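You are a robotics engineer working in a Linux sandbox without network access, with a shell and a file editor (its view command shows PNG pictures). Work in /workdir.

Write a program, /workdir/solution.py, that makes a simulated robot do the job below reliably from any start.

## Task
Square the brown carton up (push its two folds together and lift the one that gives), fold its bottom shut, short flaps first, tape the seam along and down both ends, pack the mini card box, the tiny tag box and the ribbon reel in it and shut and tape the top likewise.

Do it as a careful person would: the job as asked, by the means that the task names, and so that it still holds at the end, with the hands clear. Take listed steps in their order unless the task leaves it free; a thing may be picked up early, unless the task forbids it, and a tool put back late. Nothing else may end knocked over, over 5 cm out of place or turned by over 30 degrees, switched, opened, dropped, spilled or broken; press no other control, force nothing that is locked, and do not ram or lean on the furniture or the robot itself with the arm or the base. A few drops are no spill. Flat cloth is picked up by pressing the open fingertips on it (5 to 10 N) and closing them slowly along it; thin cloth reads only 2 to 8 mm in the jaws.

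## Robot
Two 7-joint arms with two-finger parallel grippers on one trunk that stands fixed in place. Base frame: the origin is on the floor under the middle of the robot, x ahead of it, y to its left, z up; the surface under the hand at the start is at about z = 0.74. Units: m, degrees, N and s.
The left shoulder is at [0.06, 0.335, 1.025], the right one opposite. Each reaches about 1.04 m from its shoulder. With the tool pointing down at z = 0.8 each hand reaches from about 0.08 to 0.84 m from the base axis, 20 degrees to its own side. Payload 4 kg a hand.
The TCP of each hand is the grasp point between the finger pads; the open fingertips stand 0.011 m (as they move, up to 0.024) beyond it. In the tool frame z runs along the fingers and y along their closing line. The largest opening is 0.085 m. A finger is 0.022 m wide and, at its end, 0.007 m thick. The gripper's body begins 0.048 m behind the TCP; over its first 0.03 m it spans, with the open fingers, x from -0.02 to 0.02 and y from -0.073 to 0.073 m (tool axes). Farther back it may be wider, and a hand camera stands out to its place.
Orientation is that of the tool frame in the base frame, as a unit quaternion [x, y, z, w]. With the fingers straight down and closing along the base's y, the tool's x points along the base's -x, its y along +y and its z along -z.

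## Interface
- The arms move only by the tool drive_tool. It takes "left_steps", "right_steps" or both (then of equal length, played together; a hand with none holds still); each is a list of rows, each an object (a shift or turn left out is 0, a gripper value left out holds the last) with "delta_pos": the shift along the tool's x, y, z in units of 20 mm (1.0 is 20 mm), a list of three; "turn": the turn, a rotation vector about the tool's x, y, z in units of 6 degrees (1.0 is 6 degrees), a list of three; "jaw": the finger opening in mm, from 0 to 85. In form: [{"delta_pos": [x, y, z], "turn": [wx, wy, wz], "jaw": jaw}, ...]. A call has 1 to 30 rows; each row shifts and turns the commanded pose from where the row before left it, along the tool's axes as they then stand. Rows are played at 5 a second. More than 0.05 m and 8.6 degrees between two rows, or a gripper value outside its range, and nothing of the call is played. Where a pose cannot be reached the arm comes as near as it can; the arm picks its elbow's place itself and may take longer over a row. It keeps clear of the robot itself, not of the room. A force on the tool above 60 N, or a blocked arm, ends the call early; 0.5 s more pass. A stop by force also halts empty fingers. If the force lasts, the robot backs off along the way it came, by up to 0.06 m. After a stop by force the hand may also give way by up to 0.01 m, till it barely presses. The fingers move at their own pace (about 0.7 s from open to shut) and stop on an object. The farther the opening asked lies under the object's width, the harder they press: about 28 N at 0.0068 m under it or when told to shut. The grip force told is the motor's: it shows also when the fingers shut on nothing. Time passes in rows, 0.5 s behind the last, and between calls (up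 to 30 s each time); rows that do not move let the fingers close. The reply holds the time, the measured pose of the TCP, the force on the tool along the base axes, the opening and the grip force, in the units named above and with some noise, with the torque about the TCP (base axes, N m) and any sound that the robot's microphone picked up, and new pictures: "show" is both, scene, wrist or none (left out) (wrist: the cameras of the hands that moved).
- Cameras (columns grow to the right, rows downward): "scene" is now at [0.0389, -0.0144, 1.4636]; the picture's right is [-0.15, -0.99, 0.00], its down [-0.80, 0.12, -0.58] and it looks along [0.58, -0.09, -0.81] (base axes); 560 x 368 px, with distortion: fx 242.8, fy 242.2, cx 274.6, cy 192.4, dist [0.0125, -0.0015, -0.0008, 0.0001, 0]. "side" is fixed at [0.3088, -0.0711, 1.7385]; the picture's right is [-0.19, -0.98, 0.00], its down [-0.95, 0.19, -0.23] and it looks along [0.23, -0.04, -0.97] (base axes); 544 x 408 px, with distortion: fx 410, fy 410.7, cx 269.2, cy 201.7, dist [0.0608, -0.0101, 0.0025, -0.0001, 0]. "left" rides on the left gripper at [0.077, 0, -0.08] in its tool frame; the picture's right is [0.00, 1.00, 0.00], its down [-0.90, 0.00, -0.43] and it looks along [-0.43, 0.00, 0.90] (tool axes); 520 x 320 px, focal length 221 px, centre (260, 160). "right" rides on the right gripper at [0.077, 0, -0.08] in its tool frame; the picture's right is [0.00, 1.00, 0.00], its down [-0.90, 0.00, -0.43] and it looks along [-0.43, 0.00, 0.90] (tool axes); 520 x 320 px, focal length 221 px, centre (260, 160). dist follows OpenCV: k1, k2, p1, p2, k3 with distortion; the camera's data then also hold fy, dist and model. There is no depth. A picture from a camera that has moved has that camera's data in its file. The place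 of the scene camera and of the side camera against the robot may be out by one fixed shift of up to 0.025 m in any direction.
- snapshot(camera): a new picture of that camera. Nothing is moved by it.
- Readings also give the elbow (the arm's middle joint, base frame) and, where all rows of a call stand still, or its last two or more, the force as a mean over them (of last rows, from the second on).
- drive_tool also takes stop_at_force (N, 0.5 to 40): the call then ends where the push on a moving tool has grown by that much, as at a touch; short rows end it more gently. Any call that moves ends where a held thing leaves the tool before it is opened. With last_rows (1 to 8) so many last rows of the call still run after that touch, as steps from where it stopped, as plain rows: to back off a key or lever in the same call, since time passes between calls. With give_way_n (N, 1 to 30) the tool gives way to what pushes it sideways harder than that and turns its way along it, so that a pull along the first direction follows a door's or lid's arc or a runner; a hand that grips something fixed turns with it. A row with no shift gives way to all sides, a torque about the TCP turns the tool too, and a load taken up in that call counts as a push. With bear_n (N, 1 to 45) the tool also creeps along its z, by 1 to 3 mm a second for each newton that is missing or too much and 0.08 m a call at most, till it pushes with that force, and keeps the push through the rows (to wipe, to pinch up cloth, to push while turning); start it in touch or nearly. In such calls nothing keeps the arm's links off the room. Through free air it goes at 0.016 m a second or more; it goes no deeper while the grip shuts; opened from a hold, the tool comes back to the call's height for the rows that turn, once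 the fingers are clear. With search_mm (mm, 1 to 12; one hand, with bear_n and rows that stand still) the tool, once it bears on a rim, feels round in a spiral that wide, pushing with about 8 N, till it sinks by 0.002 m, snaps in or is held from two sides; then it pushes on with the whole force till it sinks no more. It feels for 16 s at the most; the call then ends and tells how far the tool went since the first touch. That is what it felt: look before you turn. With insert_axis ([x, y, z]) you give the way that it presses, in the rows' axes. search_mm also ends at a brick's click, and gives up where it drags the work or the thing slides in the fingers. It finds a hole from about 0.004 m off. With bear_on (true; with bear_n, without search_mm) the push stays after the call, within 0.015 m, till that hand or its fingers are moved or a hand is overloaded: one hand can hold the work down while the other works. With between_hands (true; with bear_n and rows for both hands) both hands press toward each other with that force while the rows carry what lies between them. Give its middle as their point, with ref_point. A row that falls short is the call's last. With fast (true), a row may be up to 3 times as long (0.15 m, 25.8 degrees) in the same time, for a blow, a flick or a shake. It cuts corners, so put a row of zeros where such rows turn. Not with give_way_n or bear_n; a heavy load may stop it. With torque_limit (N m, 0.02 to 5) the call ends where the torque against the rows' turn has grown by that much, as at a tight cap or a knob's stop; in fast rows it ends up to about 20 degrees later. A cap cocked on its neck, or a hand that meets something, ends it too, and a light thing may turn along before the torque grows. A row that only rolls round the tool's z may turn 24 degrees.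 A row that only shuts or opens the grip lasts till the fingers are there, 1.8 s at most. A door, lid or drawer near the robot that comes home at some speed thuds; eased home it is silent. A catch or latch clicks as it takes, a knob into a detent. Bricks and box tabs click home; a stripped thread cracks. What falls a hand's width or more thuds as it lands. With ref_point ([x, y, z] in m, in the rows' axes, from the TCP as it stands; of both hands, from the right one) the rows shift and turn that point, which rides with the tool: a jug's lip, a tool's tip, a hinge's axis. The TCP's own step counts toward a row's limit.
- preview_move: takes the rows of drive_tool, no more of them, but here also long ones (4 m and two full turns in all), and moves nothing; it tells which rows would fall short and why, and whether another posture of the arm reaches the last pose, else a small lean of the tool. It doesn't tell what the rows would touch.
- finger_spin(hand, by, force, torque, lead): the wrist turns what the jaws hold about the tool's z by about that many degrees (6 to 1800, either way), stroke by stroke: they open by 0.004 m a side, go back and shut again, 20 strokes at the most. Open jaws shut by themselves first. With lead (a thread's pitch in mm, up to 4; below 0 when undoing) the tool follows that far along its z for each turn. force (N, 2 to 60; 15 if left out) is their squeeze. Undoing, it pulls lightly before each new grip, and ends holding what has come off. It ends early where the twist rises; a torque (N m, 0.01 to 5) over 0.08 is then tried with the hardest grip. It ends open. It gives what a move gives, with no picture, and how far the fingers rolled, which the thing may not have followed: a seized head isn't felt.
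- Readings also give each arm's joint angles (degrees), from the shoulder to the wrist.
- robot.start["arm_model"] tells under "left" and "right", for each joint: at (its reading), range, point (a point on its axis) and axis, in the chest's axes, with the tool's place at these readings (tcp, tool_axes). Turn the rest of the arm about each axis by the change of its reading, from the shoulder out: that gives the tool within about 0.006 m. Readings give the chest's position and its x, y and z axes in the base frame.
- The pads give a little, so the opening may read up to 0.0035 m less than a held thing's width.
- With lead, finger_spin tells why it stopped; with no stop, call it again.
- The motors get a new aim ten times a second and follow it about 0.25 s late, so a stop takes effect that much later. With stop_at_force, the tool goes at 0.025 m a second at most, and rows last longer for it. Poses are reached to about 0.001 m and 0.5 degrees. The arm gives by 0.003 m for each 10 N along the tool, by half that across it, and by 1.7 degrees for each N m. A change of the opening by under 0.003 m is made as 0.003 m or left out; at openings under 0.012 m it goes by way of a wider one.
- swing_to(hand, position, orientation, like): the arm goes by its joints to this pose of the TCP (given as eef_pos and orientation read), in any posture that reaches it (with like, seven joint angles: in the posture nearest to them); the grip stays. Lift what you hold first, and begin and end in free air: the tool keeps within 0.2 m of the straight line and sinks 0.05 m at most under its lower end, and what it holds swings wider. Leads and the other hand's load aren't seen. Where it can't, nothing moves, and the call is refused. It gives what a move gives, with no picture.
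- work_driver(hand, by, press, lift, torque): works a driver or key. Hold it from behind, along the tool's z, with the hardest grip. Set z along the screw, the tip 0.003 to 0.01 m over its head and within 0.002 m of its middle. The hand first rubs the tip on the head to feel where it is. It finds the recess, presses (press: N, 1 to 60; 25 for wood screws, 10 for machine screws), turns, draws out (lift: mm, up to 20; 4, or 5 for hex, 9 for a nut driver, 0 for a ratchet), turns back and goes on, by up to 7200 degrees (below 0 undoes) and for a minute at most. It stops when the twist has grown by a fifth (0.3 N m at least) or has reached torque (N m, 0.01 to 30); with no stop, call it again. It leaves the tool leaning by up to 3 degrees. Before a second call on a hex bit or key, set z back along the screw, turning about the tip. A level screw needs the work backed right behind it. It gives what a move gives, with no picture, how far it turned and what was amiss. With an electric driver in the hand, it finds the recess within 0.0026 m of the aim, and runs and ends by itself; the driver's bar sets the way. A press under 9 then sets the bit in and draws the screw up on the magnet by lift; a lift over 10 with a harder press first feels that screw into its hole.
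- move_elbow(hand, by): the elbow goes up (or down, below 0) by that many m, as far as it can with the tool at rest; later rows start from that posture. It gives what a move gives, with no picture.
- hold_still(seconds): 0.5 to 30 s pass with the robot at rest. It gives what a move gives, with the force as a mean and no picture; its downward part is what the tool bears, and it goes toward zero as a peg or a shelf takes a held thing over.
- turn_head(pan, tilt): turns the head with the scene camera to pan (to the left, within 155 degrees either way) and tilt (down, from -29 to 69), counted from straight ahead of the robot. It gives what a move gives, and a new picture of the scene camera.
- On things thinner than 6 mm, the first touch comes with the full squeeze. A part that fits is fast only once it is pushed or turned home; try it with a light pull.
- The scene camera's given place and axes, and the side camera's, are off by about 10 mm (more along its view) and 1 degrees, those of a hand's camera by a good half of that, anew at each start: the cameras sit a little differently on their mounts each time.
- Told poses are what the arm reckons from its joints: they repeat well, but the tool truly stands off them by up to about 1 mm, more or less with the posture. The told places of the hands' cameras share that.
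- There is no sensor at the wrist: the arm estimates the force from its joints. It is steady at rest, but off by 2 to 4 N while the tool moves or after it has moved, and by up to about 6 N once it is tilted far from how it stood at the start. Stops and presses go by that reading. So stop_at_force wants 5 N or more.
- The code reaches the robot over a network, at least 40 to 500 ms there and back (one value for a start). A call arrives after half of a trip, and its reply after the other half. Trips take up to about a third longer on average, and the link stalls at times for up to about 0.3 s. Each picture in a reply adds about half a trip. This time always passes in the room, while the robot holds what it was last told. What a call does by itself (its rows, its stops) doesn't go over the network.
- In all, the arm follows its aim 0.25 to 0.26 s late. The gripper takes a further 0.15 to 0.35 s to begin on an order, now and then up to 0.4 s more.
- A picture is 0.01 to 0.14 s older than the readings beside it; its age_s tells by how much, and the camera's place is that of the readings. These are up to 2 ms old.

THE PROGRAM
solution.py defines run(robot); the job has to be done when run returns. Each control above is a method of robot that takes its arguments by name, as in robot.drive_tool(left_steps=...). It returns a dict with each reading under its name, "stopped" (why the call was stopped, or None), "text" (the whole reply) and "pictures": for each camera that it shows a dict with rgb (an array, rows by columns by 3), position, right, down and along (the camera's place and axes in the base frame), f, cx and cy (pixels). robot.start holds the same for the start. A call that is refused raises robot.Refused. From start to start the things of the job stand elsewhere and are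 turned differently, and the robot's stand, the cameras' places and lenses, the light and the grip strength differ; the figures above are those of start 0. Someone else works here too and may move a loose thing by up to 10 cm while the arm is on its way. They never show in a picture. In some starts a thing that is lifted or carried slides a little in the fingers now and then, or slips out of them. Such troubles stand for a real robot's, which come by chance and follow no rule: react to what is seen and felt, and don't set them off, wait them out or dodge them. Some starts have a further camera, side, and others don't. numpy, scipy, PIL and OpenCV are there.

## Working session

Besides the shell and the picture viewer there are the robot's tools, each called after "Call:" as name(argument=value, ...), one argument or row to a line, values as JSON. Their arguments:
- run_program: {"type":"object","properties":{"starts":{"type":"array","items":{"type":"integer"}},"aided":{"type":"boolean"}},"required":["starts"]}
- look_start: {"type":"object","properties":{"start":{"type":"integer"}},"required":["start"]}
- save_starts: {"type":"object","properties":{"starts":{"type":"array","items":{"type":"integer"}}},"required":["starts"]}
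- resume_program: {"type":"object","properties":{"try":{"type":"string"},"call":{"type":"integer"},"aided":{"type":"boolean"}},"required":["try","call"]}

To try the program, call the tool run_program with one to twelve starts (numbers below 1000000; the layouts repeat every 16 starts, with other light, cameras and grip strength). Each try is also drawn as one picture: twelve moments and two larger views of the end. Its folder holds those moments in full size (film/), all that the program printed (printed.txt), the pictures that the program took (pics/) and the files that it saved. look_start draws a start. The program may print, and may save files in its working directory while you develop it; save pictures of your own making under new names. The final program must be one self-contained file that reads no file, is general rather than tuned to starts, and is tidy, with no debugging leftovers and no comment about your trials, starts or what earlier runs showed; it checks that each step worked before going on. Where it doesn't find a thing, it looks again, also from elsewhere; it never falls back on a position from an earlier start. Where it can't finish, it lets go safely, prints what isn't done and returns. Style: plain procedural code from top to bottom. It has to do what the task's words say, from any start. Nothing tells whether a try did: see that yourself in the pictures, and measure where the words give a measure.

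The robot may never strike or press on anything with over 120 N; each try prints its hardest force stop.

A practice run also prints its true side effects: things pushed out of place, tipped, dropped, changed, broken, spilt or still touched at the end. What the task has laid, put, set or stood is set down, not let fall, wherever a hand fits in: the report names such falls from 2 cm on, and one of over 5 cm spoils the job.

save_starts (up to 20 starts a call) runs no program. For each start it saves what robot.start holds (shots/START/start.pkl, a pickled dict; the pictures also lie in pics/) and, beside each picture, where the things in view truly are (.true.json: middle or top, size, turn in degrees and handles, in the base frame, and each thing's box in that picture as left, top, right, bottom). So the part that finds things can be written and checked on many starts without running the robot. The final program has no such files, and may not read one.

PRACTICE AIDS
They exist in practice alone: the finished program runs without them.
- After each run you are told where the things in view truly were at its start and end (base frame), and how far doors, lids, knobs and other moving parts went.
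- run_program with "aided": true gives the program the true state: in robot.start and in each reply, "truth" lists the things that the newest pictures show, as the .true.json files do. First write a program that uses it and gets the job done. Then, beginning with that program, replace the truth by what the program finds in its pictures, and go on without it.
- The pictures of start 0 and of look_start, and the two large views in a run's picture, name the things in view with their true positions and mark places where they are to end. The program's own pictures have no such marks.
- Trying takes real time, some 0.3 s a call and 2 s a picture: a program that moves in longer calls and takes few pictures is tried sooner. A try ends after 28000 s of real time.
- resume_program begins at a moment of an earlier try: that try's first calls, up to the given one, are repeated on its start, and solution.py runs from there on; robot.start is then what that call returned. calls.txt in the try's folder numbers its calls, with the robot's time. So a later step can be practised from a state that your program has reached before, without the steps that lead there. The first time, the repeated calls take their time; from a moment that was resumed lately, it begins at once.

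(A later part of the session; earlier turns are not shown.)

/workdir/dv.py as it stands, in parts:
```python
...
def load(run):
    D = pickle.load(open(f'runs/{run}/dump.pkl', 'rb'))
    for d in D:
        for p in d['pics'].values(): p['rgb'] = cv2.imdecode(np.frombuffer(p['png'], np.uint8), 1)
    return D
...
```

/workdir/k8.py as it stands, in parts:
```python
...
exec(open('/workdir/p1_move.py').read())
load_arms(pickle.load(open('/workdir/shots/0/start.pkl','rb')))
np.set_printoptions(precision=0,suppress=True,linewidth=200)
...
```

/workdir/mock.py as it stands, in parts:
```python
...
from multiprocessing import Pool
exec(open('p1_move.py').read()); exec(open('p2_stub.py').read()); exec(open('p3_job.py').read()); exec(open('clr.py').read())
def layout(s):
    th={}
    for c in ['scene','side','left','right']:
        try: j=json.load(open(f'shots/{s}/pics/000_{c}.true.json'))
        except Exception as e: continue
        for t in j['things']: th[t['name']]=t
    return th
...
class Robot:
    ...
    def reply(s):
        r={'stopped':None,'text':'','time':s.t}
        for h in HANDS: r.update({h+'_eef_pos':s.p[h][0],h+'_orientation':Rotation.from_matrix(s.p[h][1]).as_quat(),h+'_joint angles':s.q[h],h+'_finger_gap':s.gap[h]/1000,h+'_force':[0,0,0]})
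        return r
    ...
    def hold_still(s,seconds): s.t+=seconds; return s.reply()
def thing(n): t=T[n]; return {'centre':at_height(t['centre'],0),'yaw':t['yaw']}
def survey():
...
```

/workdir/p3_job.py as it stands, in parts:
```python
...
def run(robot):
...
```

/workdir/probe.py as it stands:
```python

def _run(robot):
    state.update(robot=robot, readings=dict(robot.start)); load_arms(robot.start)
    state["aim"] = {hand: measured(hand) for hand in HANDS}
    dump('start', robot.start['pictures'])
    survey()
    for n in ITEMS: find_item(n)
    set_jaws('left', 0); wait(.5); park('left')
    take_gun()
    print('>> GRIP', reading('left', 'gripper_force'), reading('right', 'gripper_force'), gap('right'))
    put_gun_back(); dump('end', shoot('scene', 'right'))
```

Call:
run_program(
  starts=[101,102,103,104,105,110,113,115],
  aided=true,
)

```text
start 101: the program ran to its end; ended at 0 s after 0 calls; force stops 0; side effects: none; picture: runs/037_start101/film.png
truly, at the start (base frame, m): brown carton middle [0.559, -0.2, 0.742], turned -96.0 degrees; mini card box middle [0.574, 0.035, 0.756], turned 119.0 degrees; brown carton inside top [0.519, -0.195, 0.811], turned -96.0 degrees; tiny tag box middle [0.694, 0.056, 0.754], turned -52.0 degrees; ribbon reel middle [0.376, -0.049, 0.753], turned -87.0 degrees; brown carton back bottom flap middle [0.465, -0.325, 0.75], turned to 0.0 degrees (shut 90.0, open 0.0); brown carton back wall middle [0.545, -0.334, 0.75], turned to 178.0 degrees (shut 90.0, open 0.0); brown carton front bottom flap middle [0.479, -0.191, 0.742], turned to 0.0 degrees (shut 90.0, open 0.0); brown carton left bottom flap middle [0.486, -0.164, 0.748], turned to 0.0 degrees (shut 90.0, open 0.0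); brown carton back top flap middle [0.624, -0.342, 0.75], turned to 0.0 degrees (shut 90.0, open 0.0); red tape gun middle [0.552, -0.499, 0.769], turned -16.0 degrees; brown carton left wall middle [0.562, -0.172, 0.748], turned to 2.0 degrees (shut 90.0, open 0.0); brown carton front top flap middle [0.638, -0.208, 0.742], turned to 0.0 degrees (shut 90.0, open 0.0); brown carton left top flap middle [0.637, -0.18, 0.748], turned to 0.0 degrees (shut 90.0, open 0.0)
truly, at the end (base frame, m): brown carton middle [0.559, -0.2, 0.742], turned -96.0 degrees; mini card box middle [0.574, 0.035, 0.756], turned 119.0 degrees; brown carton inside top [0.519, -0.195, 0.811], turned -96.0 degrees; tiny tag box middle [0.694, 0.056, 0.754], turned -52.0 degrees; ribbon reel middle [0.376, -0.049, 0.753], turned -87.0 degrees; brown carton back bottom flap middle [0.465, -0.325, 0.75], turned to 0.0 degrees (shut 90.0, open 0.0); brown carton back wall middle [0.545, -0.334, 0.75], turned to 178.0 degrees (shut 90.0, open 0.0); brown carton front bottom flap middle [0.479, -0.191, 0.742], turned to 0.0 degrees (shut 90.0, open 0.0); brown carton left bottom flap middle [0.486, -0.164, 0.748], turned to 0.0 degrees (shut 90.0, open 0.0); brown carton back top flap middle [0.624, -0.342, 0.75], turned to 0.0 degrees (shut 90.0, open 0.0); red tape gun middle [0.552, -0.499, 0.769], turned -16.0 degrees; brown carton left wall middle [0.562, -0.172, 0.748], turned to 2.0 degrees (shut 90.0, open 0.0); brown carton front top flap middle [0.638, -0.208, 0.742], turned to 0.0 degrees (shut 90.0, open 0.0); brown carton left top flap middle [0.637, -0.18, 0.748], turned to 0.0 degrees (shut 90.0, open 0.0)
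truly, parts that move: brown carton back bottom flap turns from 90 (shut) to 0 (open) degrees: 0 at the start, 0 to 0 on the way, 0 at the end; brown carton back wall turns from 90 (shut) to 0 (open) degrees: 178 at the start, 178 to 178 on the way, 178 at the end; brown carton front bottom flap turns from 90 (shut) to 0 (open) degrees: 0 at the start, 0 to 0 on the way, 0 at the end; brown carton left bottom flap turns from 90 (shut) to 0 (open) degrees: 0 at the start, 0 to 0 on the way, 0 at the end; brown carton back top flap turns from 90 (shut) to 0 (open) degrees: 0 at the start, 0 to 0 on the way, 0 at the end; brown carton left wall turns from 90 (shut) to 0 (open) degrees: 2 at the start, 2 to 2 on the way, 2 at the end; brown carton front top flap turns from 90 (shut) to 0 (open) degrees: 0 at the start, 0 to 0 on the way, 0 at the end; brown carton left top flap turns from 90 (shut) to 0 (open) degrees: 0 at the start, 0 to 0 on the way, 0 at the end

start 102: the program ran to its end; ended at 0 s after 0 calls; force stops 0; side effects: none; picture: runs/037_start102/film.png
truly, at the start (base frame, m): brown carton middle [0.523, -0.221, 0.742], turned -106.0 degrees; mini card box middle [0.501, 0.018, 0.756], turned 145.0 degrees; brown carton inside top [0.485, -0.21, 0.811], turned -106.0 degrees; tiny tag box middle [0.38, -0.046, 0.754], turned 50.0 degrees; ribbon reel middle [0.638, -0.084, 0.753], turned 81.0 degrees; brown carton back wall middle [0.486, -0.35, 0.75], turned to 178.0 degrees (shut 90.0, open 0.0); brown carton back top flap middle [0.563, -0.372, 0.75], turned to 0.0 degrees (shut 90.0, open 0.0); brown carton back bottom flap middle [0.409, -0.329, 0.75], turned to 0.0 degrees (shut 90.0, open 0.0); red tape gun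 middle [0.612, -0.534, 0.769], turned -2.0 degrees; brown carton front top flap middle [0.6, -0.243, 0.742], turned to 0.0 degrees (shut 90.0, open 0.0); brown carton left wall middle [0.531, -0.194, 0.748], turned to 2.0 degrees (shut 90.0, open 0.0); brown carton front bottom flap middle [0.446, -0.199, 0.742], turned to 0.0 degrees (shut 90.0, open 0.0); brown carton left top flap middle [0.604, -0.215, 0.748], turned to 0.0 degrees (shut 90.0, open 0.0); brown carton left bottom flap middle [0.457, -0.173, 0.748], turned to 0.0 degrees (shut 90.0, open 0.0); carton leaflet middle [0.868, -0.227, 0.873], turned -80.0 degrees
truly, at the end (base frame, m): brown carton middle [0.523, -0.221, 0.742], turned -106.0 degrees; mini card box middle [0.501, 0.018, 0.756], turned 145.0 degrees; brown carton inside top [0.485, -0.21, 0.811], turned -106.0 degrees; tiny tag box middle [0.38, -0.046, 0.754], turned 50.0 degrees; ribbon reel middle [0.638, -0.084, 0.753], turned 81.0 degrees; brown carton back wall middle [0.486, -0.35, 0.75], turned to 178.0 degrees (shut 90.0, open 0.0); brown carton back top flap middle [0.563, -0.372, 0.75], turned to 0.0 degrees (shut 90.0, open 0.0); brown carton back bottom flap middle [0.409, -0.329, 0.75], turned to 0.0 degrees (shut 90.0, open 0.0); red tape gun middle [0.612, -0.534, 0.769], turned -2.0 degrees; brown carton front top flap middle [0.6, -0.243, 0.742], turned to 0.0 degrees (shut 90.0, open 0.0); brown carton left wall middle [0.531, -0.194, 0.748], turned to 2.0 degrees (shut 90.0, open 0.0); brown carton front bottom flap middle [0.446, -0.199, 0.742], turned to 0.0 degrees (shut 90.0, open 0.0); brown carton left top flap middle [0.604, -0.215, 0.748], turned to 0.0 degrees (shut 90.0, open 0.0); brown carton left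 bottom flap middle [0.457, -0.173, 0.748], turned to 0.0 degrees (shut 90.0, open 0.0); carton leaflet middle [0.868, -0.227, 0.873], turned -80.0 degrees
truly, parts that move: brown carton back wall turns from 90 (shut) to 0 (open) degrees: 178 at the start, 178 to 178 on the way, 178 at the end; brown carton back top flap turns from 90 (shut) to 0 (open) degrees: 0 at the start, 0 to 0 on the way, 0 at the end; brown carton back bottom flap turns from 90 (shut) to 0 (open) degrees: 0 at the start, 0 to 0 on the way, 0 at the end; brown carton front top flap turns from 90 (shut) to 0 (open) degrees: 0 at the start, 0 to 0 on the way, 0 at the end; brown carton left wall turns from 90 (shut) to 0 (open) degrees: 2 at the start, 2 to 2 on the way, 2 at the end; brown carton front bottom flap turns from 90 (shut) to 0 (open) degrees: 0 at the start, 0 to 0 on the way, 0 at the end; brown carton left top flap turns from 90 (shut) to 0 (open) degrees: 0 at the start, 0 to 0 on the way, 0 at the end; brown carton left bottom flap turns from 90 (shut) to 0 (open) degrees: 0 at the start, 0 to 0 on the way, 0 at the end

start 103: the program ran to its end; ended at 0 s after 0 calls; force stops 0; side effects: none; picture: runs/037_start103/film.png
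truly, at the start (base frame, m): brown carton middle [0.41, -0.111, 0.742], turned -85.0 degrees; mini card box middle [0.454, 0.067, 0.756], turned 16.0 degrees; brown carton inside top [0.371, -0.114, 0.811], turned -85.0 degrees; tiny tag box middle [0.328, 0.102, 0.754], turned 166.0 degrees; ribbon reel middle [0.526, 0.162, 0.753], turned -142.0 degrees; brown carton back top flap middle [0.503, -0.237, 0.75], turned to 0.0 degrees (shut 90.0, open 0.0); brown carton back wall middle [0.423, -0.245, 0.75], turned to 178.0 degrees (shut 90.0, open 0.0); red tape gun middle [0.411, -0.478, 0.769], turned -19.0 degrees; brown carton back bottom flap middle [0.344, -0.252, 0.75], turned to 0.0 degrees (shut 90.0, open 0.0); brown carton front top flap middle [0.49, -0.103, 0.742], turned to 0.0 degrees (shut 90.0, open 0.0); carton leaflet middle [0.699, -0.041, 0.873], turned -94.0 degrees; brown carton left top flap middle [0.484, -0.076, 0.748], turned to 0.0 degrees (shut 90.0, open 0.0); brown carton left wall middle [0.408, -0.083, 0.748], turned to 2.0 degrees (shut 90.0, open 0.0); brown carton front bottom flap middle [0.331, -0.118, 0.742], turned to 0.0 degrees (shut 90.0, open 0.0); brown carton left bottom flap middle [0.332, -0.09, 0.748], turned to 0.0 degrees (shut 90.0, open 0.0)
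truly, at the end (base frame, m): brown carton middle [0.41, -0.111, 0.742], turned -85.0 degrees; mini card box middle [0.454, 0.067, 0.756], turned 16.0 degrees; brown carton inside top [0.371, -0.114, 0.811], turned -85.0 degrees; tiny tag box middle [0.328, 0.102, 0.754], turned 166.0 degrees; ribbon reel middle [0.526, 0.162, 0.753], turned -142.0 degrees; brown carton back top flap middle [0.503, -0.237, 0.75], turned to 0.0 degrees (shut 90.0, open 0.0); brown carton back wall middle [0.423, -0.245, 0.75], turned to 178.0 degrees (shut 90.0, open 0.0); red tape gun middle [0.411, -0.478, 0.769], turned -19.0 degrees; brown carton back bottom flap middle [0.344, -0.252, 0.75], turned to 0.0 degrees (shut 90.0, open 0.0); brown carton front top flap middle [0.49, -0.103, 0.742], turned to 0.0 degrees (shut 90.0, open 0.0); carton leaflet middle [0.699, -0.041, 0.873], turned -94.0 degrees; brown carton left top flap middle [0.484, -0.076, 0.748], turned to 0.0 degrees (shut 90.0, open 0.0); brown carton left wall middle [0.408, -0.083, 0.748], turned to 2.0 degrees (shut 90.0, open 0.0); brown carton front bottom flap middle [0.331, -0.118, 0.742], turned to 0.0 degrees (shut 90.0, open 0.0); brown carton left bottom flap middle [0.332, -0.09, 0.748], turned to 0.0 degrees (shut 90.0, open 0.0)
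truly, parts that move: brown carton back top flap turns from 90 (shut) to 0 (open) degrees: 0 at the start, 0 to 0 on the way, 0 at the end; brown carton back wall turns from 90 (shut) to 0 (open) degrees: 178 at the start, 178 to 178 on the way, 178 at the end; brown carton back bottom flap turns from 90 (shut) to 0 (open) degrees: 0 at the start, 0 to 0 on the way, 0 at the end; brown carton front top flap turns from 90 (shut) to 0 (open) degrees: 0 at the start, 0 to 0 on the way, 0 at the end; brown carton left top flap turns from 90 (shut) to 0 (open) degrees: 0 at the start, 0 to 0 on the way, 0 at the end; brown carton left wall turns from 90 (shut) to 0 (open) degrees: 2 at the start, 2 to 2 on the way, 2 at the end; brown carton front bottom flap turns from 90 (shut) to 0 (open) degrees: 0 at the start, 0 to 0 on the way, 0 at the end; brown carton left bottom flap turns from 90 (shut) to 0 (open) degrees: 0 at the start, 0 to 0 on the way, 0 at the end

start 104: the program ran to its end; ended at 0 s after 0 calls; force stops 0; side effects: none; picture: runs/037_start104/film.png
truly, at the start (base frame, m): brown carton middle [0.427, 0.005, 0.742], turned -97.0 degrees; mini card box middle [0.566, 0.169, 0.756], turned -73.0 degrees; brown carton inside top [0.388, 0.01, 0.811], turned -97.0 degrees; tiny tag box middle [0.295, 0.215, 0.754], turned 57.0 degrees; ribbon reel middle [0.29, 0.118, 0.753], turned -162.0 degrees; brown carton back top flap middle [0.49, -0.139, 0.75], turned to 0.0 degrees (shut 90.0, open 0.0); brown carton back wall middle [0.411, -0.129, 0.75], turned to 178.0 degrees (shut 90.0, open 0.0); red tape gun middle [0.497, -0.329, 0.769], turned 17.0 degrees; brown carton front top flap middle [0.506, -0.005, 0.742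], turned to 0.0 degrees (shut 90.0, open 0.0); brown carton left top flap middle [0.506, 0.023, 0.748], turned to 0.0 degrees (shut 90.0, open 0.0); brown carton back bottom flap middle [0.331, -0.12, 0.75], turned to 0.0 degrees (shut 90.0, open 0.0); brown carton left wall middle [0.43, 0.032, 0.748], turned to 2.0 degrees (shut 90.0, open 0.0); carton leaflet middle [0.82, -0.036, 0.873], turned -78.0 degrees; brown carton front bottom flap middle [0.347, 0.014, 0.742], turned to 0.0 degrees (shut 90.0, open 0.0); brown carton left bottom flap middle [0.355, 0.041, 0.748], turned to 0.0 degrees (shut 90.0, open 0.0)
truly, at the end (base frame, m): brown carton middle [0.427, 0.005, 0.742], turned -97.0 degrees; mini card box middle [0.566, 0.169, 0.756], turned -73.0 degrees; brown carton inside top [0.388, 0.01, 0.811], turned -97.0 degrees; tiny tag box middle [0.295, 0.215, 0.754], turned 57.0 degrees; ribbon reel middle [0.29, 0.118, 0.753], turned -162.0 degrees; brown carton back top flap middle [0.49, -0.139, 0.75], turned to 0.0 degrees (shut 90.0, open 0.0); brown carton back wall middle [0.411, -0.129, 0.75], turned to 178.0 degrees (shut 90.0, open 0.0); red tape gun middle [0.497, -0.329, 0.769], turned 17.0 degrees; brown carton front top flap middle [0.506, -0.005, 0.742], turned to 0.0 degrees (shut 90.0, open 0.0); brown carton left top flap middle [0.506, 0.023, 0.748], turned to 0.0 degrees (shut 90.0, open 0.0); brown carton back bottom flap middle [0.331, -0.12, 0.75], turned to 0.0 degrees (shut 90.0, open 0.0); brown carton left wall middle [0.43, 0.032, 0.748], turned to 2.0 degrees (shut 90.0, open 0.0); carton leaflet middle [0.82, -0.036, 0.873], turned -78.0 degrees; brown carton front bottom flap middle [0.347, 0.014, 0.742], turned to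 0.0 degrees (shut 90.0, open 0.0); brown carton left bottom flap middle [0.355, 0.041, 0.748], turned to 0.0 degrees (shut 90.0, open 0.0)
truly, parts that move: brown carton back top flap turns from 90 (shut) to 0 (open) degrees: 0 at the start, 0 to 0 on the way, 0 at the end; brown carton back wall turns from 90 (shut) to 0 (open) degrees: 178 at the start, 178 to 178 on the way, 178 at the end; brown carton front top flap turns from 90 (shut) to 0 (open) degrees: 0 at the start, 0 to 0 on the way, 0 at the end; brown carton left top flap turns from 90 (shut) to 0 (open) degrees: 0 at the start, 0 to 0 on the way, 0 at the end; brown carton back bottom flap turns from 90 (shut) to 0 (open) degrees: 0 at the start, 0 to 0 on the way, 0 at the end; brown carton left wall turns from 90 (shut) to 0 (open) degrees: 2 at the start, 2 to 2 on the way, 2 at the end; brown carton front bottom flap turns from 90 (shut) to 0 (open) degrees: 0 at the start, 0 to 0 on the way, 0 at the end; brown carton left bottom flap turns from 90 (shut) to 0 (open) degrees: 0 at the start, 0 to 0 on the way, 0 at the end

start 105: the program ran to its end; ended at 0 s after 0 calls; force stops 0; side effects: none; picture: runs/037_start105/film.png
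truly, at the start (base frame, m): brown carton middle [0.585, -0.118, 0.742], turned -74.0 degrees; mini card box middle [0.732, 0.092, 0.756], turned 111.0 degrees; brown carton inside top [0.547, -0.129, 0.811], turned -74.0 degrees; tiny tag box middle [0.433, 0.109, 0.754], turned 42.0 degrees; ribbon reel middle [0.613, 0.058, 0.753], turned 65.0 degrees; brown carton back bottom flap middle [0.545, -0.27, 0.75], turned to 0.0 degrees (shut 90.0, open 0.0); brown carton front bottom flap middle [0.508, -0.141, 0.742], turned to 0.0 degrees (shut 90.0, open 0.0); brown carton left bottom flap middle [0.504, -0.113, 0.748], turned to 0.0 degrees (shut 90.0, open 0.0); brown carton back wall middle [0.622, -0.248, 0.75], turned to 178.0 degrees (shut 90.0, open 0.0); brown carton left wall middle [0.577, -0.092, 0.748], turned to 2.0 degrees (shut 90.0, open 0.0); brown carton back top flap middle [0.699, -0.226, 0.75], turned to 0.0 degrees (shut 90.0, open 0.0); brown carton left top flap middle [0.65, -0.071, 0.748], turned to 0.0 degrees (shut 90.0, open 0.0); brown carton front top flap middle [0.662, -0.096, 0.742], turned to 0.0 degrees (shut 90.0, open 0.0); red tape gun middle [0.559, -0.508, 0.769], turned 15.0 degrees; carton leaflet middle [0.88, -0.256, 0.873], turned -92.0 degrees
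truly, at the end (base frame, m): brown carton middle [0.585, -0.118, 0.742], turned -74.0 degrees; mini card box middle [0.732, 0.092, 0.756], turned 111.0 degrees; brown carton inside top [0.547, -0.129, 0.811], turned -74.0 degrees; tiny tag box middle [0.433, 0.109, 0.754], turned 42.0 degrees; ribbon reel middle [0.613, 0.058, 0.753], turned 65.0 degrees; brown carton back bottom flap middle [0.545, -0.27, 0.75], turned to 0.0 degrees (shut 90.0, open 0.0); brown carton front bottom flap middle [0.508, -0.141, 0.742], turned to 0.0 degrees (shut 90.0, open 0.0); brown carton left bottom flap middle [0.504, -0.113, 0.748], turned to 0.0 degrees (shut 90.0, open 0.0); brown carton back wall middle [0.622, -0.248, 0.75], turned to 178.0 degrees (shut 90.0, open 0.0); brown carton left wall middle [0.577, -0.092, 0.748], turned to 2.0 degrees (shut 90.0, open 0.0); brown carton back top flap middle [0.699, -0.226, 0.75], turned to 0.0 degrees (shut 90.0, open 0.0); brown carton left top flap middle [0.65, -0.071, 0.748], turned to 0.0 degrees (shut 90.0, open 0.0); brown carton front top flap middle [0.662, -0.096, 0.742], turned to 0.0 degrees (shut 90.0, open 0.0); red tape gun middle [0.559, -0.508, 0.769], turned 15.0 degrees; carton leaflet middle [0.88, -0.256, 0.873], turned -92.0 degrees
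truly, parts that move: brown carton back bottom flap turns from 90 (shut) to 0 (open) degrees: 0 at the start, 0 to 0 on the way, 0 at the end; brown carton front bottom flap turns from 90 (shut) to 0 (open) degrees: 0 at the start, 0 to 0 on the way, 0 at the end; brown carton left bottom flap turns from 90 (shut) to 0 (open) degrees: 0 at the start, 0 to 0 on the way, 0 at the end; brown carton back wall turns from 90 (shut) to 0 (open) degrees: 178 at the start, 178 to 178 on the way, 178 at the end; brown carton left wall turns from 90 (shut) to 0 (open) degrees: 2 at the start, 2 to 2 on the way, 2 at the end; brown carton back top flap turns from 90 (shut) to 0 (open) degrees: 0 at the start, 0 to 0 on the way, 0 at the end; brown carton left top flap turns from 90 (shut) to 0 (open) degrees: 0 at the start, 0 to 0 on the way, 0 at the end; brown carton front top flap turns from 90 (shut) to 0 (open) degrees: 0 at the start, 0 to 0 on the way, 0 at the end

start 110: the program ran to its end; ended at 0 s after 0 calls; force stops 0; side effects: none; picture: runs/037_start110/film.png
truly, at the start (base frame, m): brown carton middle [0.431, -0.161, 0.742], turned -21.0 degrees; mini card box middle [0.616, 0.067, 0.756], turned 98.0 degrees; brown carton inside top [0.417, -0.198, 0.811], turned -21.0 degrees; tiny tag box middle [0.343, 0.062, 0.754], turned -54.0 degrees; ribbon reel middle [0.451, 0.032, 0.753], turned 25.0 degrees; brown carton left top flap middle [0.433, -0.08, 0.748], turned to 0.0 degrees (shut 90.0, open 0.0); brown carton front top flap middle [0.46, -0.087, 0.742], turned to 0.0 degrees (shut 90.0, open 0.0); brown carton back top flap middle [0.586, -0.136, 0.75], turned to 0.0 degrees (shut 90.0, open 0.0); brown carton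 back bottom flap middle [0.528, -0.285, 0.75], turned to 0.0 degrees (shut 90.0, open 0.0); brown carton left wall middle [0.405, -0.151, 0.748], turned to 2.0 degrees (shut 90.0, open 0.0); brown carton front bottom flap middle [0.402, -0.236, 0.742], turned to 0.0 degrees (shut 90.0, open 0.0); brown carton left bottom flap middle [0.378, -0.222, 0.748], turned to 0.0 degrees (shut 90.0, open 0.0); brown carton back wall middle [0.557, -0.21, 0.75], turned to 178.0 degrees (shut 90.0, open 0.0); red tape gun middle [0.51, -0.546, 0.769], turned 8.0 degrees; carton leaflet middle [0.792, -0.284, 0.873], turned -87.0 degrees
truly, at the end (base frame, m): brown carton middle [0.431, -0.161, 0.742], turned -21.0 degrees; mini card box middle [0.616, 0.067, 0.756], turned 98.0 degrees; brown carton inside top [0.417, -0.198, 0.811], turned -21.0 degrees; tiny tag box middle [0.343, 0.062, 0.754], turned -54.0 degrees; ribbon reel middle [0.451, 0.032, 0.753], turned 25.0 degrees; brown carton left top flap middle [0.433, -0.08, 0.748], turned to 0.0 degrees (shut 90.0, open 0.0); brown carton front top flap middle [0.46, -0.087, 0.742], turned to 0.0 degrees (shut 90.0, open 0.0); brown carton back top flap middle [0.586, -0.136, 0.75], turned to 0.0 degrees (shut 90.0, open 0.0); brown carton back bottom flap middle [0.528, -0.285, 0.75], turned to 0.0 degrees (shut 90.0, open 0.0); brown carton left wall middle [0.405, -0.151, 0.748], turned to 2.0 degrees (shut 90.0, open 0.0); brown carton front bottom flap middle [0.402, -0.236, 0.742], turned to 0.0 degrees (shut 90.0, open 0.0); brown carton left bottom flap middle [0.378, -0.222, 0.748], turned to 0.0 degrees (shut 90.0, open 0.0); brown carton back wall middle [0.557, -0.21, 0.75], turned to 178.0 degrees (shut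 90.0, open 0.0); red tape gun middle [0.51, -0.546, 0.769], turned 8.0 degrees; carton leaflet middle [0.792, -0.284, 0.873], turned -87.0 degrees
truly, parts that move: brown carton left top flap turns from 90 (shut) to 0 (open) degrees: 0 at the start, 0 to 0 on the way, 0 at the end; brown carton front top flap turns from 90 (shut) to 0 (open) degrees: 0 at the start, 0 to 0 on the way, 0 at the end; brown carton back top flap turns from 90 (shut) to 0 (open) degrees: 0 at the start, 0 to 0 on the way, 0 at the end; brown carton back bottom flap turns from 90 (shut) to 0 (open) degrees: 0 at the start, 0 to 0 on the way, 0 at the end; brown carton left wall turns from 90 (shut) to 0 (open) degrees: 2 at the start, 2 to 2 on the way, 2 at the end; brown carton front bottom flap turns from 90 (shut) to 0 (open) degrees: 0 at the start, 0 to 0 on the way, 0 at the end; brown carton left bottom flap turns from 90 (shut) to 0 (open) degrees: 0 at the start, 0 to 0 on the way, 0 at the end; brown carton back wall turns from 90 (shut) to 0 (open) degrees: 178 at the start, 178 to 178 on the way, 178 at the end

start 113: the program ran to its end; ended at 0 s after 0 calls; force stops 0; side effects: none; picture: runs/037_start113/film.png
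truly, at the start (base frame, m): brown carton middle [0.572, -0.017, 0.742], turned -87.0 degrees; mini card box middle [0.491, 0.164, 0.756], turned 138.0 degrees; brown carton inside top [0.532, -0.019, 0.811], turned -87.0 degrees; tiny tag box middle [0.384, 0.0, 0.754], turned 97.0 degrees; ribbon reel middle [0.677, 0.122, 0.753], turned 163.0 degrees; brown carton back bottom flap middle [0.499, -0.156, 0.75], turned to 0.0 degrees (shut 90.0, open 0.0); brown carton back wall middle [0.579, -0.151, 0.75], turned to 178.0 degrees (shut 90.0, open 0.0); brown carton back top flap middle [0.659, -0.147, 0.75], turned to 0.0 degrees (shut 90.0, open 0.0); brown carton front bottom flap middle [0.492, -0.021, 0.742], turned to 0.0 degrees (shut 90.0, open 0.0); brown carton left bottom flap middle [0.494, 0.007, 0.748], turned to 0.0 degrees (shut 90.0, open 0.0); brown carton left wall middle [0.57, 0.011, 0.748], turned to 2.0 degrees (shut 90.0, open 0.0); brown carton left top flap middle [0.647, 0.015, 0.748], turned to 0.0 degrees (shut 90.0, open 0.0); red tape gun middle [0.539, -0.456, 0.769], turned -25.0 degrees; brown carton front top flap middle [0.652, -0.012, 0.742], turned to 0.0 degrees (shut 90.0, open 0.0); carton leaflet middle [0.872, -0.04, 0.873], turned -103.0 degrees
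truly, at the end (base frame, m): brown carton middle [0.572, -0.017, 0.742], turned -87.0 degrees; mini card box middle [0.491, 0.164, 0.756], turned 138.0 degrees; brown carton inside top [0.532, -0.019, 0.811], turned -87.0 degrees; tiny tag box middle [0.384, 0.0, 0.754], turned 97.0 degrees; ribbon reel middle [0.677, 0.122, 0.753], turned 163.0 degrees; brown carton back bottom flap middle [0.499, -0.156, 0.75], turned to 0.0 degrees (shut 90.0, open 0.0); brown carton back wall middle [0.579, -0.151, 0.75], turned to 178.0 degrees (shut 90.0, open 0.0); brown carton back top flap middle [0.659, -0.147, 0.75], turned to 0.0 degrees (shut 90.0, open 0.0); brown carton front bottom flap middle [0.492, -0.021, 0.742], turned to 0.0 degrees (shut 90.0, open 0.0); brown carton left bottom flap middle [0.494, 0.007, 0.748], turned to 0.0 degrees (shut 90.0, open 0.0); brown carton left wall middle [0.57, 0.011, 0.748], turned to 2.0 degrees (shut 90.0, open 0.0); brown carton left top flap middle [0.647, 0.015, 0.748], turned to 0.0 degrees (shut 90.0, open 0.0); red tape gun middle [0.539, -0.456, 0.769], turned -25.0 degrees; brown carton front top flap middle [0.652, -0.012, 0.742], turned to 0.0 degrees (shut 90.0, open 0.0); carton leaflet middle [0.872, -0.04, 0.873], turned -103.0 degrees
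truly, parts that move: brown carton back bottom flap turns from 90 (shut) to 0 (open) degrees: 0 at the start, 0 to 0 on the way, 0 at the end; brown carton back wall turns from 90 (shut) to 0 (open) degrees: 178 at the start, 178 to 178 on the way, 178 at the end; brown carton back top flap turns from 90 (shut) to 0 (open) degrees: 0 at the start, 0 to 0 on the way, 0 at the end; brown carton front bottom flap turns from 90 (shut) to 0 (open) degrees: 0 at the start, 0 to 0 on the way, 0 at the end; brown carton left bottom flap turns from 90 (shut) to 0 (open) degrees: 0 at the start, 0 to 0 on the way, 0 at the end; brown carton left wall turns from 90 (shut) to 0 (open) degrees: 2 at the start, 2 to 2 on the way, 2 at the end; brown carton left top flap turns from 90 (shut) to 0 (open) degrees: 0 at the start, 0 to 0 on the way, 0 at the end; brown carton front top flap turns from 90 (shut) to 0 (open) degrees: 0 at the start, 0 to 0 on the way, 0 at the end

start 115: the program ran to its end; ended at 0 s after 0 calls; force stops 0; side effects: none; picture: runs/037_start115/film.png
truly, at the start (base frame, m): brown carton middle [0.522, -0.14, 0.742], turned -103.0 degrees; mini card box middle [0.583, 0.125, 0.756], turned -124.0 degrees; brown carton inside top [0.483, -0.132, 0.811], turned -103.0 degrees; tiny tag box middle [0.589, 0.014, 0.754], turned 173.0 degrees; ribbon reel middle [0.68, 0.147, 0.753], turned 22.0 degrees; brown carton back bottom flap middle [0.414, -0.254, 0.75], turned to 0.0 degrees (shut 90.0, open 0.0); brown carton front bottom flap middle [0.444, -0.122, 0.742], turned to 0.0 degrees (shut 90.0, open 0.0); brown carton left bottom flap middle [0.454, -0.096, 0.748], turned to 0.0 degrees (shut 90.0, open 0.0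); brown carton back wall middle [0.492, -0.272, 0.75], turned to 178.0 degrees (shut 90.0, open 0.0); brown carton left wall middle [0.528, -0.113, 0.748], turned to 2.0 degrees (shut 90.0, open 0.0); brown carton left top flap middle [0.602, -0.13, 0.748], turned to 0.0 degrees (shut 90.0, open 0.0); brown carton back top flap middle [0.57, -0.29, 0.75], turned to 0.0 degrees (shut 90.0, open 0.0); brown carton front top flap middle [0.6, -0.158, 0.742], turned to 0.0 degrees (shut 90.0, open 0.0); red tape gun middle [0.511, -0.479, 0.769], turned 0.0 degrees
truly, at the end (base frame, m): brown carton middle [0.522, -0.14, 0.742], turned -103.0 degrees; mini card box middle [0.583, 0.125, 0.756], turned -124.0 degrees; brown carton inside top [0.483, -0.132, 0.811], turned -103.0 degrees; tiny tag box middle [0.589, 0.014, 0.754], turned 173.0 degrees; ribbon reel middle [0.68, 0.147, 0.753], turned 22.0 degrees; brown carton back bottom flap middle [0.414, -0.254, 0.75], turned to 0.0 degrees (shut 90.0, open 0.0); brown carton front bottom flap middle [0.444, -0.122, 0.742], turned to 0.0 degrees (shut 90.0, open 0.0); brown carton left bottom flap middle [0.454, -0.096, 0.748], turned to 0.0 degrees (shut 90.0, open 0.0); brown carton back wall middle [0.492, -0.272, 0.75], turned to 178.0 degrees (shut 90.0, open 0.0); brown carton left wall middle [0.528, -0.113, 0.748], turned to 2.0 degrees (shut 90.0, open 0.0); brown carton left top flap middle [0.602, -0.13, 0.748], turned to 0.0 degrees (shut 90.0, open 0.0); brown carton back top flap middle [0.57, -0.29, 0.75], turned to 0.0 degrees (shut 90.0, open 0.0); brown carton front top flap middle [0.6, -0.158, 0.742], turned to 0.0 degrees (shut 90.0, open 0.0); red tape gun middle [0.511, -0.479, 0.769], turned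 0.0 degrees
truly, parts that move: brown carton back bottom flap turns from 90 (shut) to 0 (open) degrees: 0 at the start, 0 to 0 on the way, 0 at the end; brown carton front bottom flap turns from 90 (shut) to 0 (open) degrees: 0 at the start, 0 to 0 on the way, 0 at the end; brown carton left bottom flap turns from 90 (shut) to 0 (open) degrees: 0 at the start, 0 to 0 on the way, 0 at the end; brown carton back wall turns from 90 (shut) to 0 (open) degrees: 178 at the start, 178 to 178 on the way, 178 at the end; brown carton left wall turns from 90 (shut) to 0 (open) degrees: 2 at the start, 2 to 2 on the way, 2 at the end; brown carton left top flap turns from 90 (shut) to 0 (open) degrees: 0 at the start, 0 to 0 on the way, 0 at the end; brown carton back top flap turns from 90 (shut) to 0 (open) degrees: 0 at the start, 0 to 0 on the way, 0 at the end; brown carton front top flap turns from 90 (shut) to 0 (open) degrees: 0 at the start, 0 to 0 on the way, 0 at the end
```

```bash
cd /workdir && tail -8 runs/037_start101/log.txt | cut -c1-200
```

```text
    dump('start', robot.start['pictures'])
    ~~~~^^^^^^^^^^^^^^^^^^^^^^^^^^^^^^^^^^
  File "solution.py", line 971, in dump
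    DUMP.append({'tag': tag, 'call': state['calls'], 'pics': {c: {**{k: v for k, v in p.items() if k != 'rgb'}, 'png': cv2.imencode('.png', np.asarray(p['rgb']))[1].tobytes()} for c, p in pics.items()
                                     ~~~~~^^^^^^^^^
KeyError: 'calls'

>> END real 0 s card [0.574, 0.035, 0.756] y119 t0 | tag [0.694, 0.056, 0.754] y-52 t0 | reel [0.376, -0.049, 0.753] y-87 t0 | tape [0.552, -0.499, 0.769] y-16 t0 
```

```bash
cd /workdir && sed -i 's/readings=dict(robot.start)); load_arms/readings=dict(robot.start), calls=0); load_arms/' probe.py && ./mk.sh p1_move.py p2_stub.py p3_job.py devlog.py devtruth.py probe.py && cat > dry.py <<'E'
# dry run of solution.py against a kinematic mock with the start's pictures and truth: catches plain errors
import sys, os, pickle, json, numpy as np
src=open('mock.py').read(); pre=src[:src.index('def thing(n)')].replace("exec(open('p1_move.py').read()); exec(open('p2_stub.py').read()); exec(open('p3_job.py').read());","os.chdir('tmp'); exec(open('../solution.py').read()); os.chdir('..');")
exec(pre); INFO=[]; sys.argv=sys.argv[:1]
st=pickle.load(open('shots/0/start.pkl','rb')); st['truth']=list(layout(0).values())
Robot.snapshot=lambda s,camera:{'pictures':st['pictures'],'truth':st['truth'],'text':'','stopped':None}
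Robot.turn_head=lambda s,**k:{**s.reply(),'pictures':st['pictures']}
os.chdir('tmp'); run(Robot(st)); os.system('tail -5 log.txt | cut -c1-200')
E
python3 dry.py
```

```text
 #55 t110 .put_gun_back:729 r [ 0.5   -0.54   0.912] e [0 0 0] 0.0 F [0 0 0] T [0. 0. 0.] g22.0 q [-51  38 -42  89  27  64   8]
 #56 t114 .put_gun_back:730 r [ 0.5   -0.54   0.772] e [0 0 0] 0.0 F [0 0 0] T [0. 0. 0.] g22.0 q [-46  50 -34  97  37  45   0]
 #57 t115 put_gun_back.set_jaws:284 r [ 0.5   -0.54   0.772] e [0 0 0] 0.0 F [0 0 0] T [0. 0. 0.] g50.0 q [-46  50 -34  97  37  45   0]
 #58 t117 .put_gun_back:732 r [ 0.5   -0.54   0.892] e [0 0 0] 0.0 F [0 0 0] T [0. 0. 0.] g50.0 q [-50  40 -41  91  29  61   7]
>> END real 2 s card [0.633, 0.079, 0.756] y9 t0 | tag [0.503, 0.1, 0.754] y144 t0 | reel [0.764, 0.078, 0.753] y-167 t0 | tape [0.538, -0.52, 0.769] y5 t0 
```

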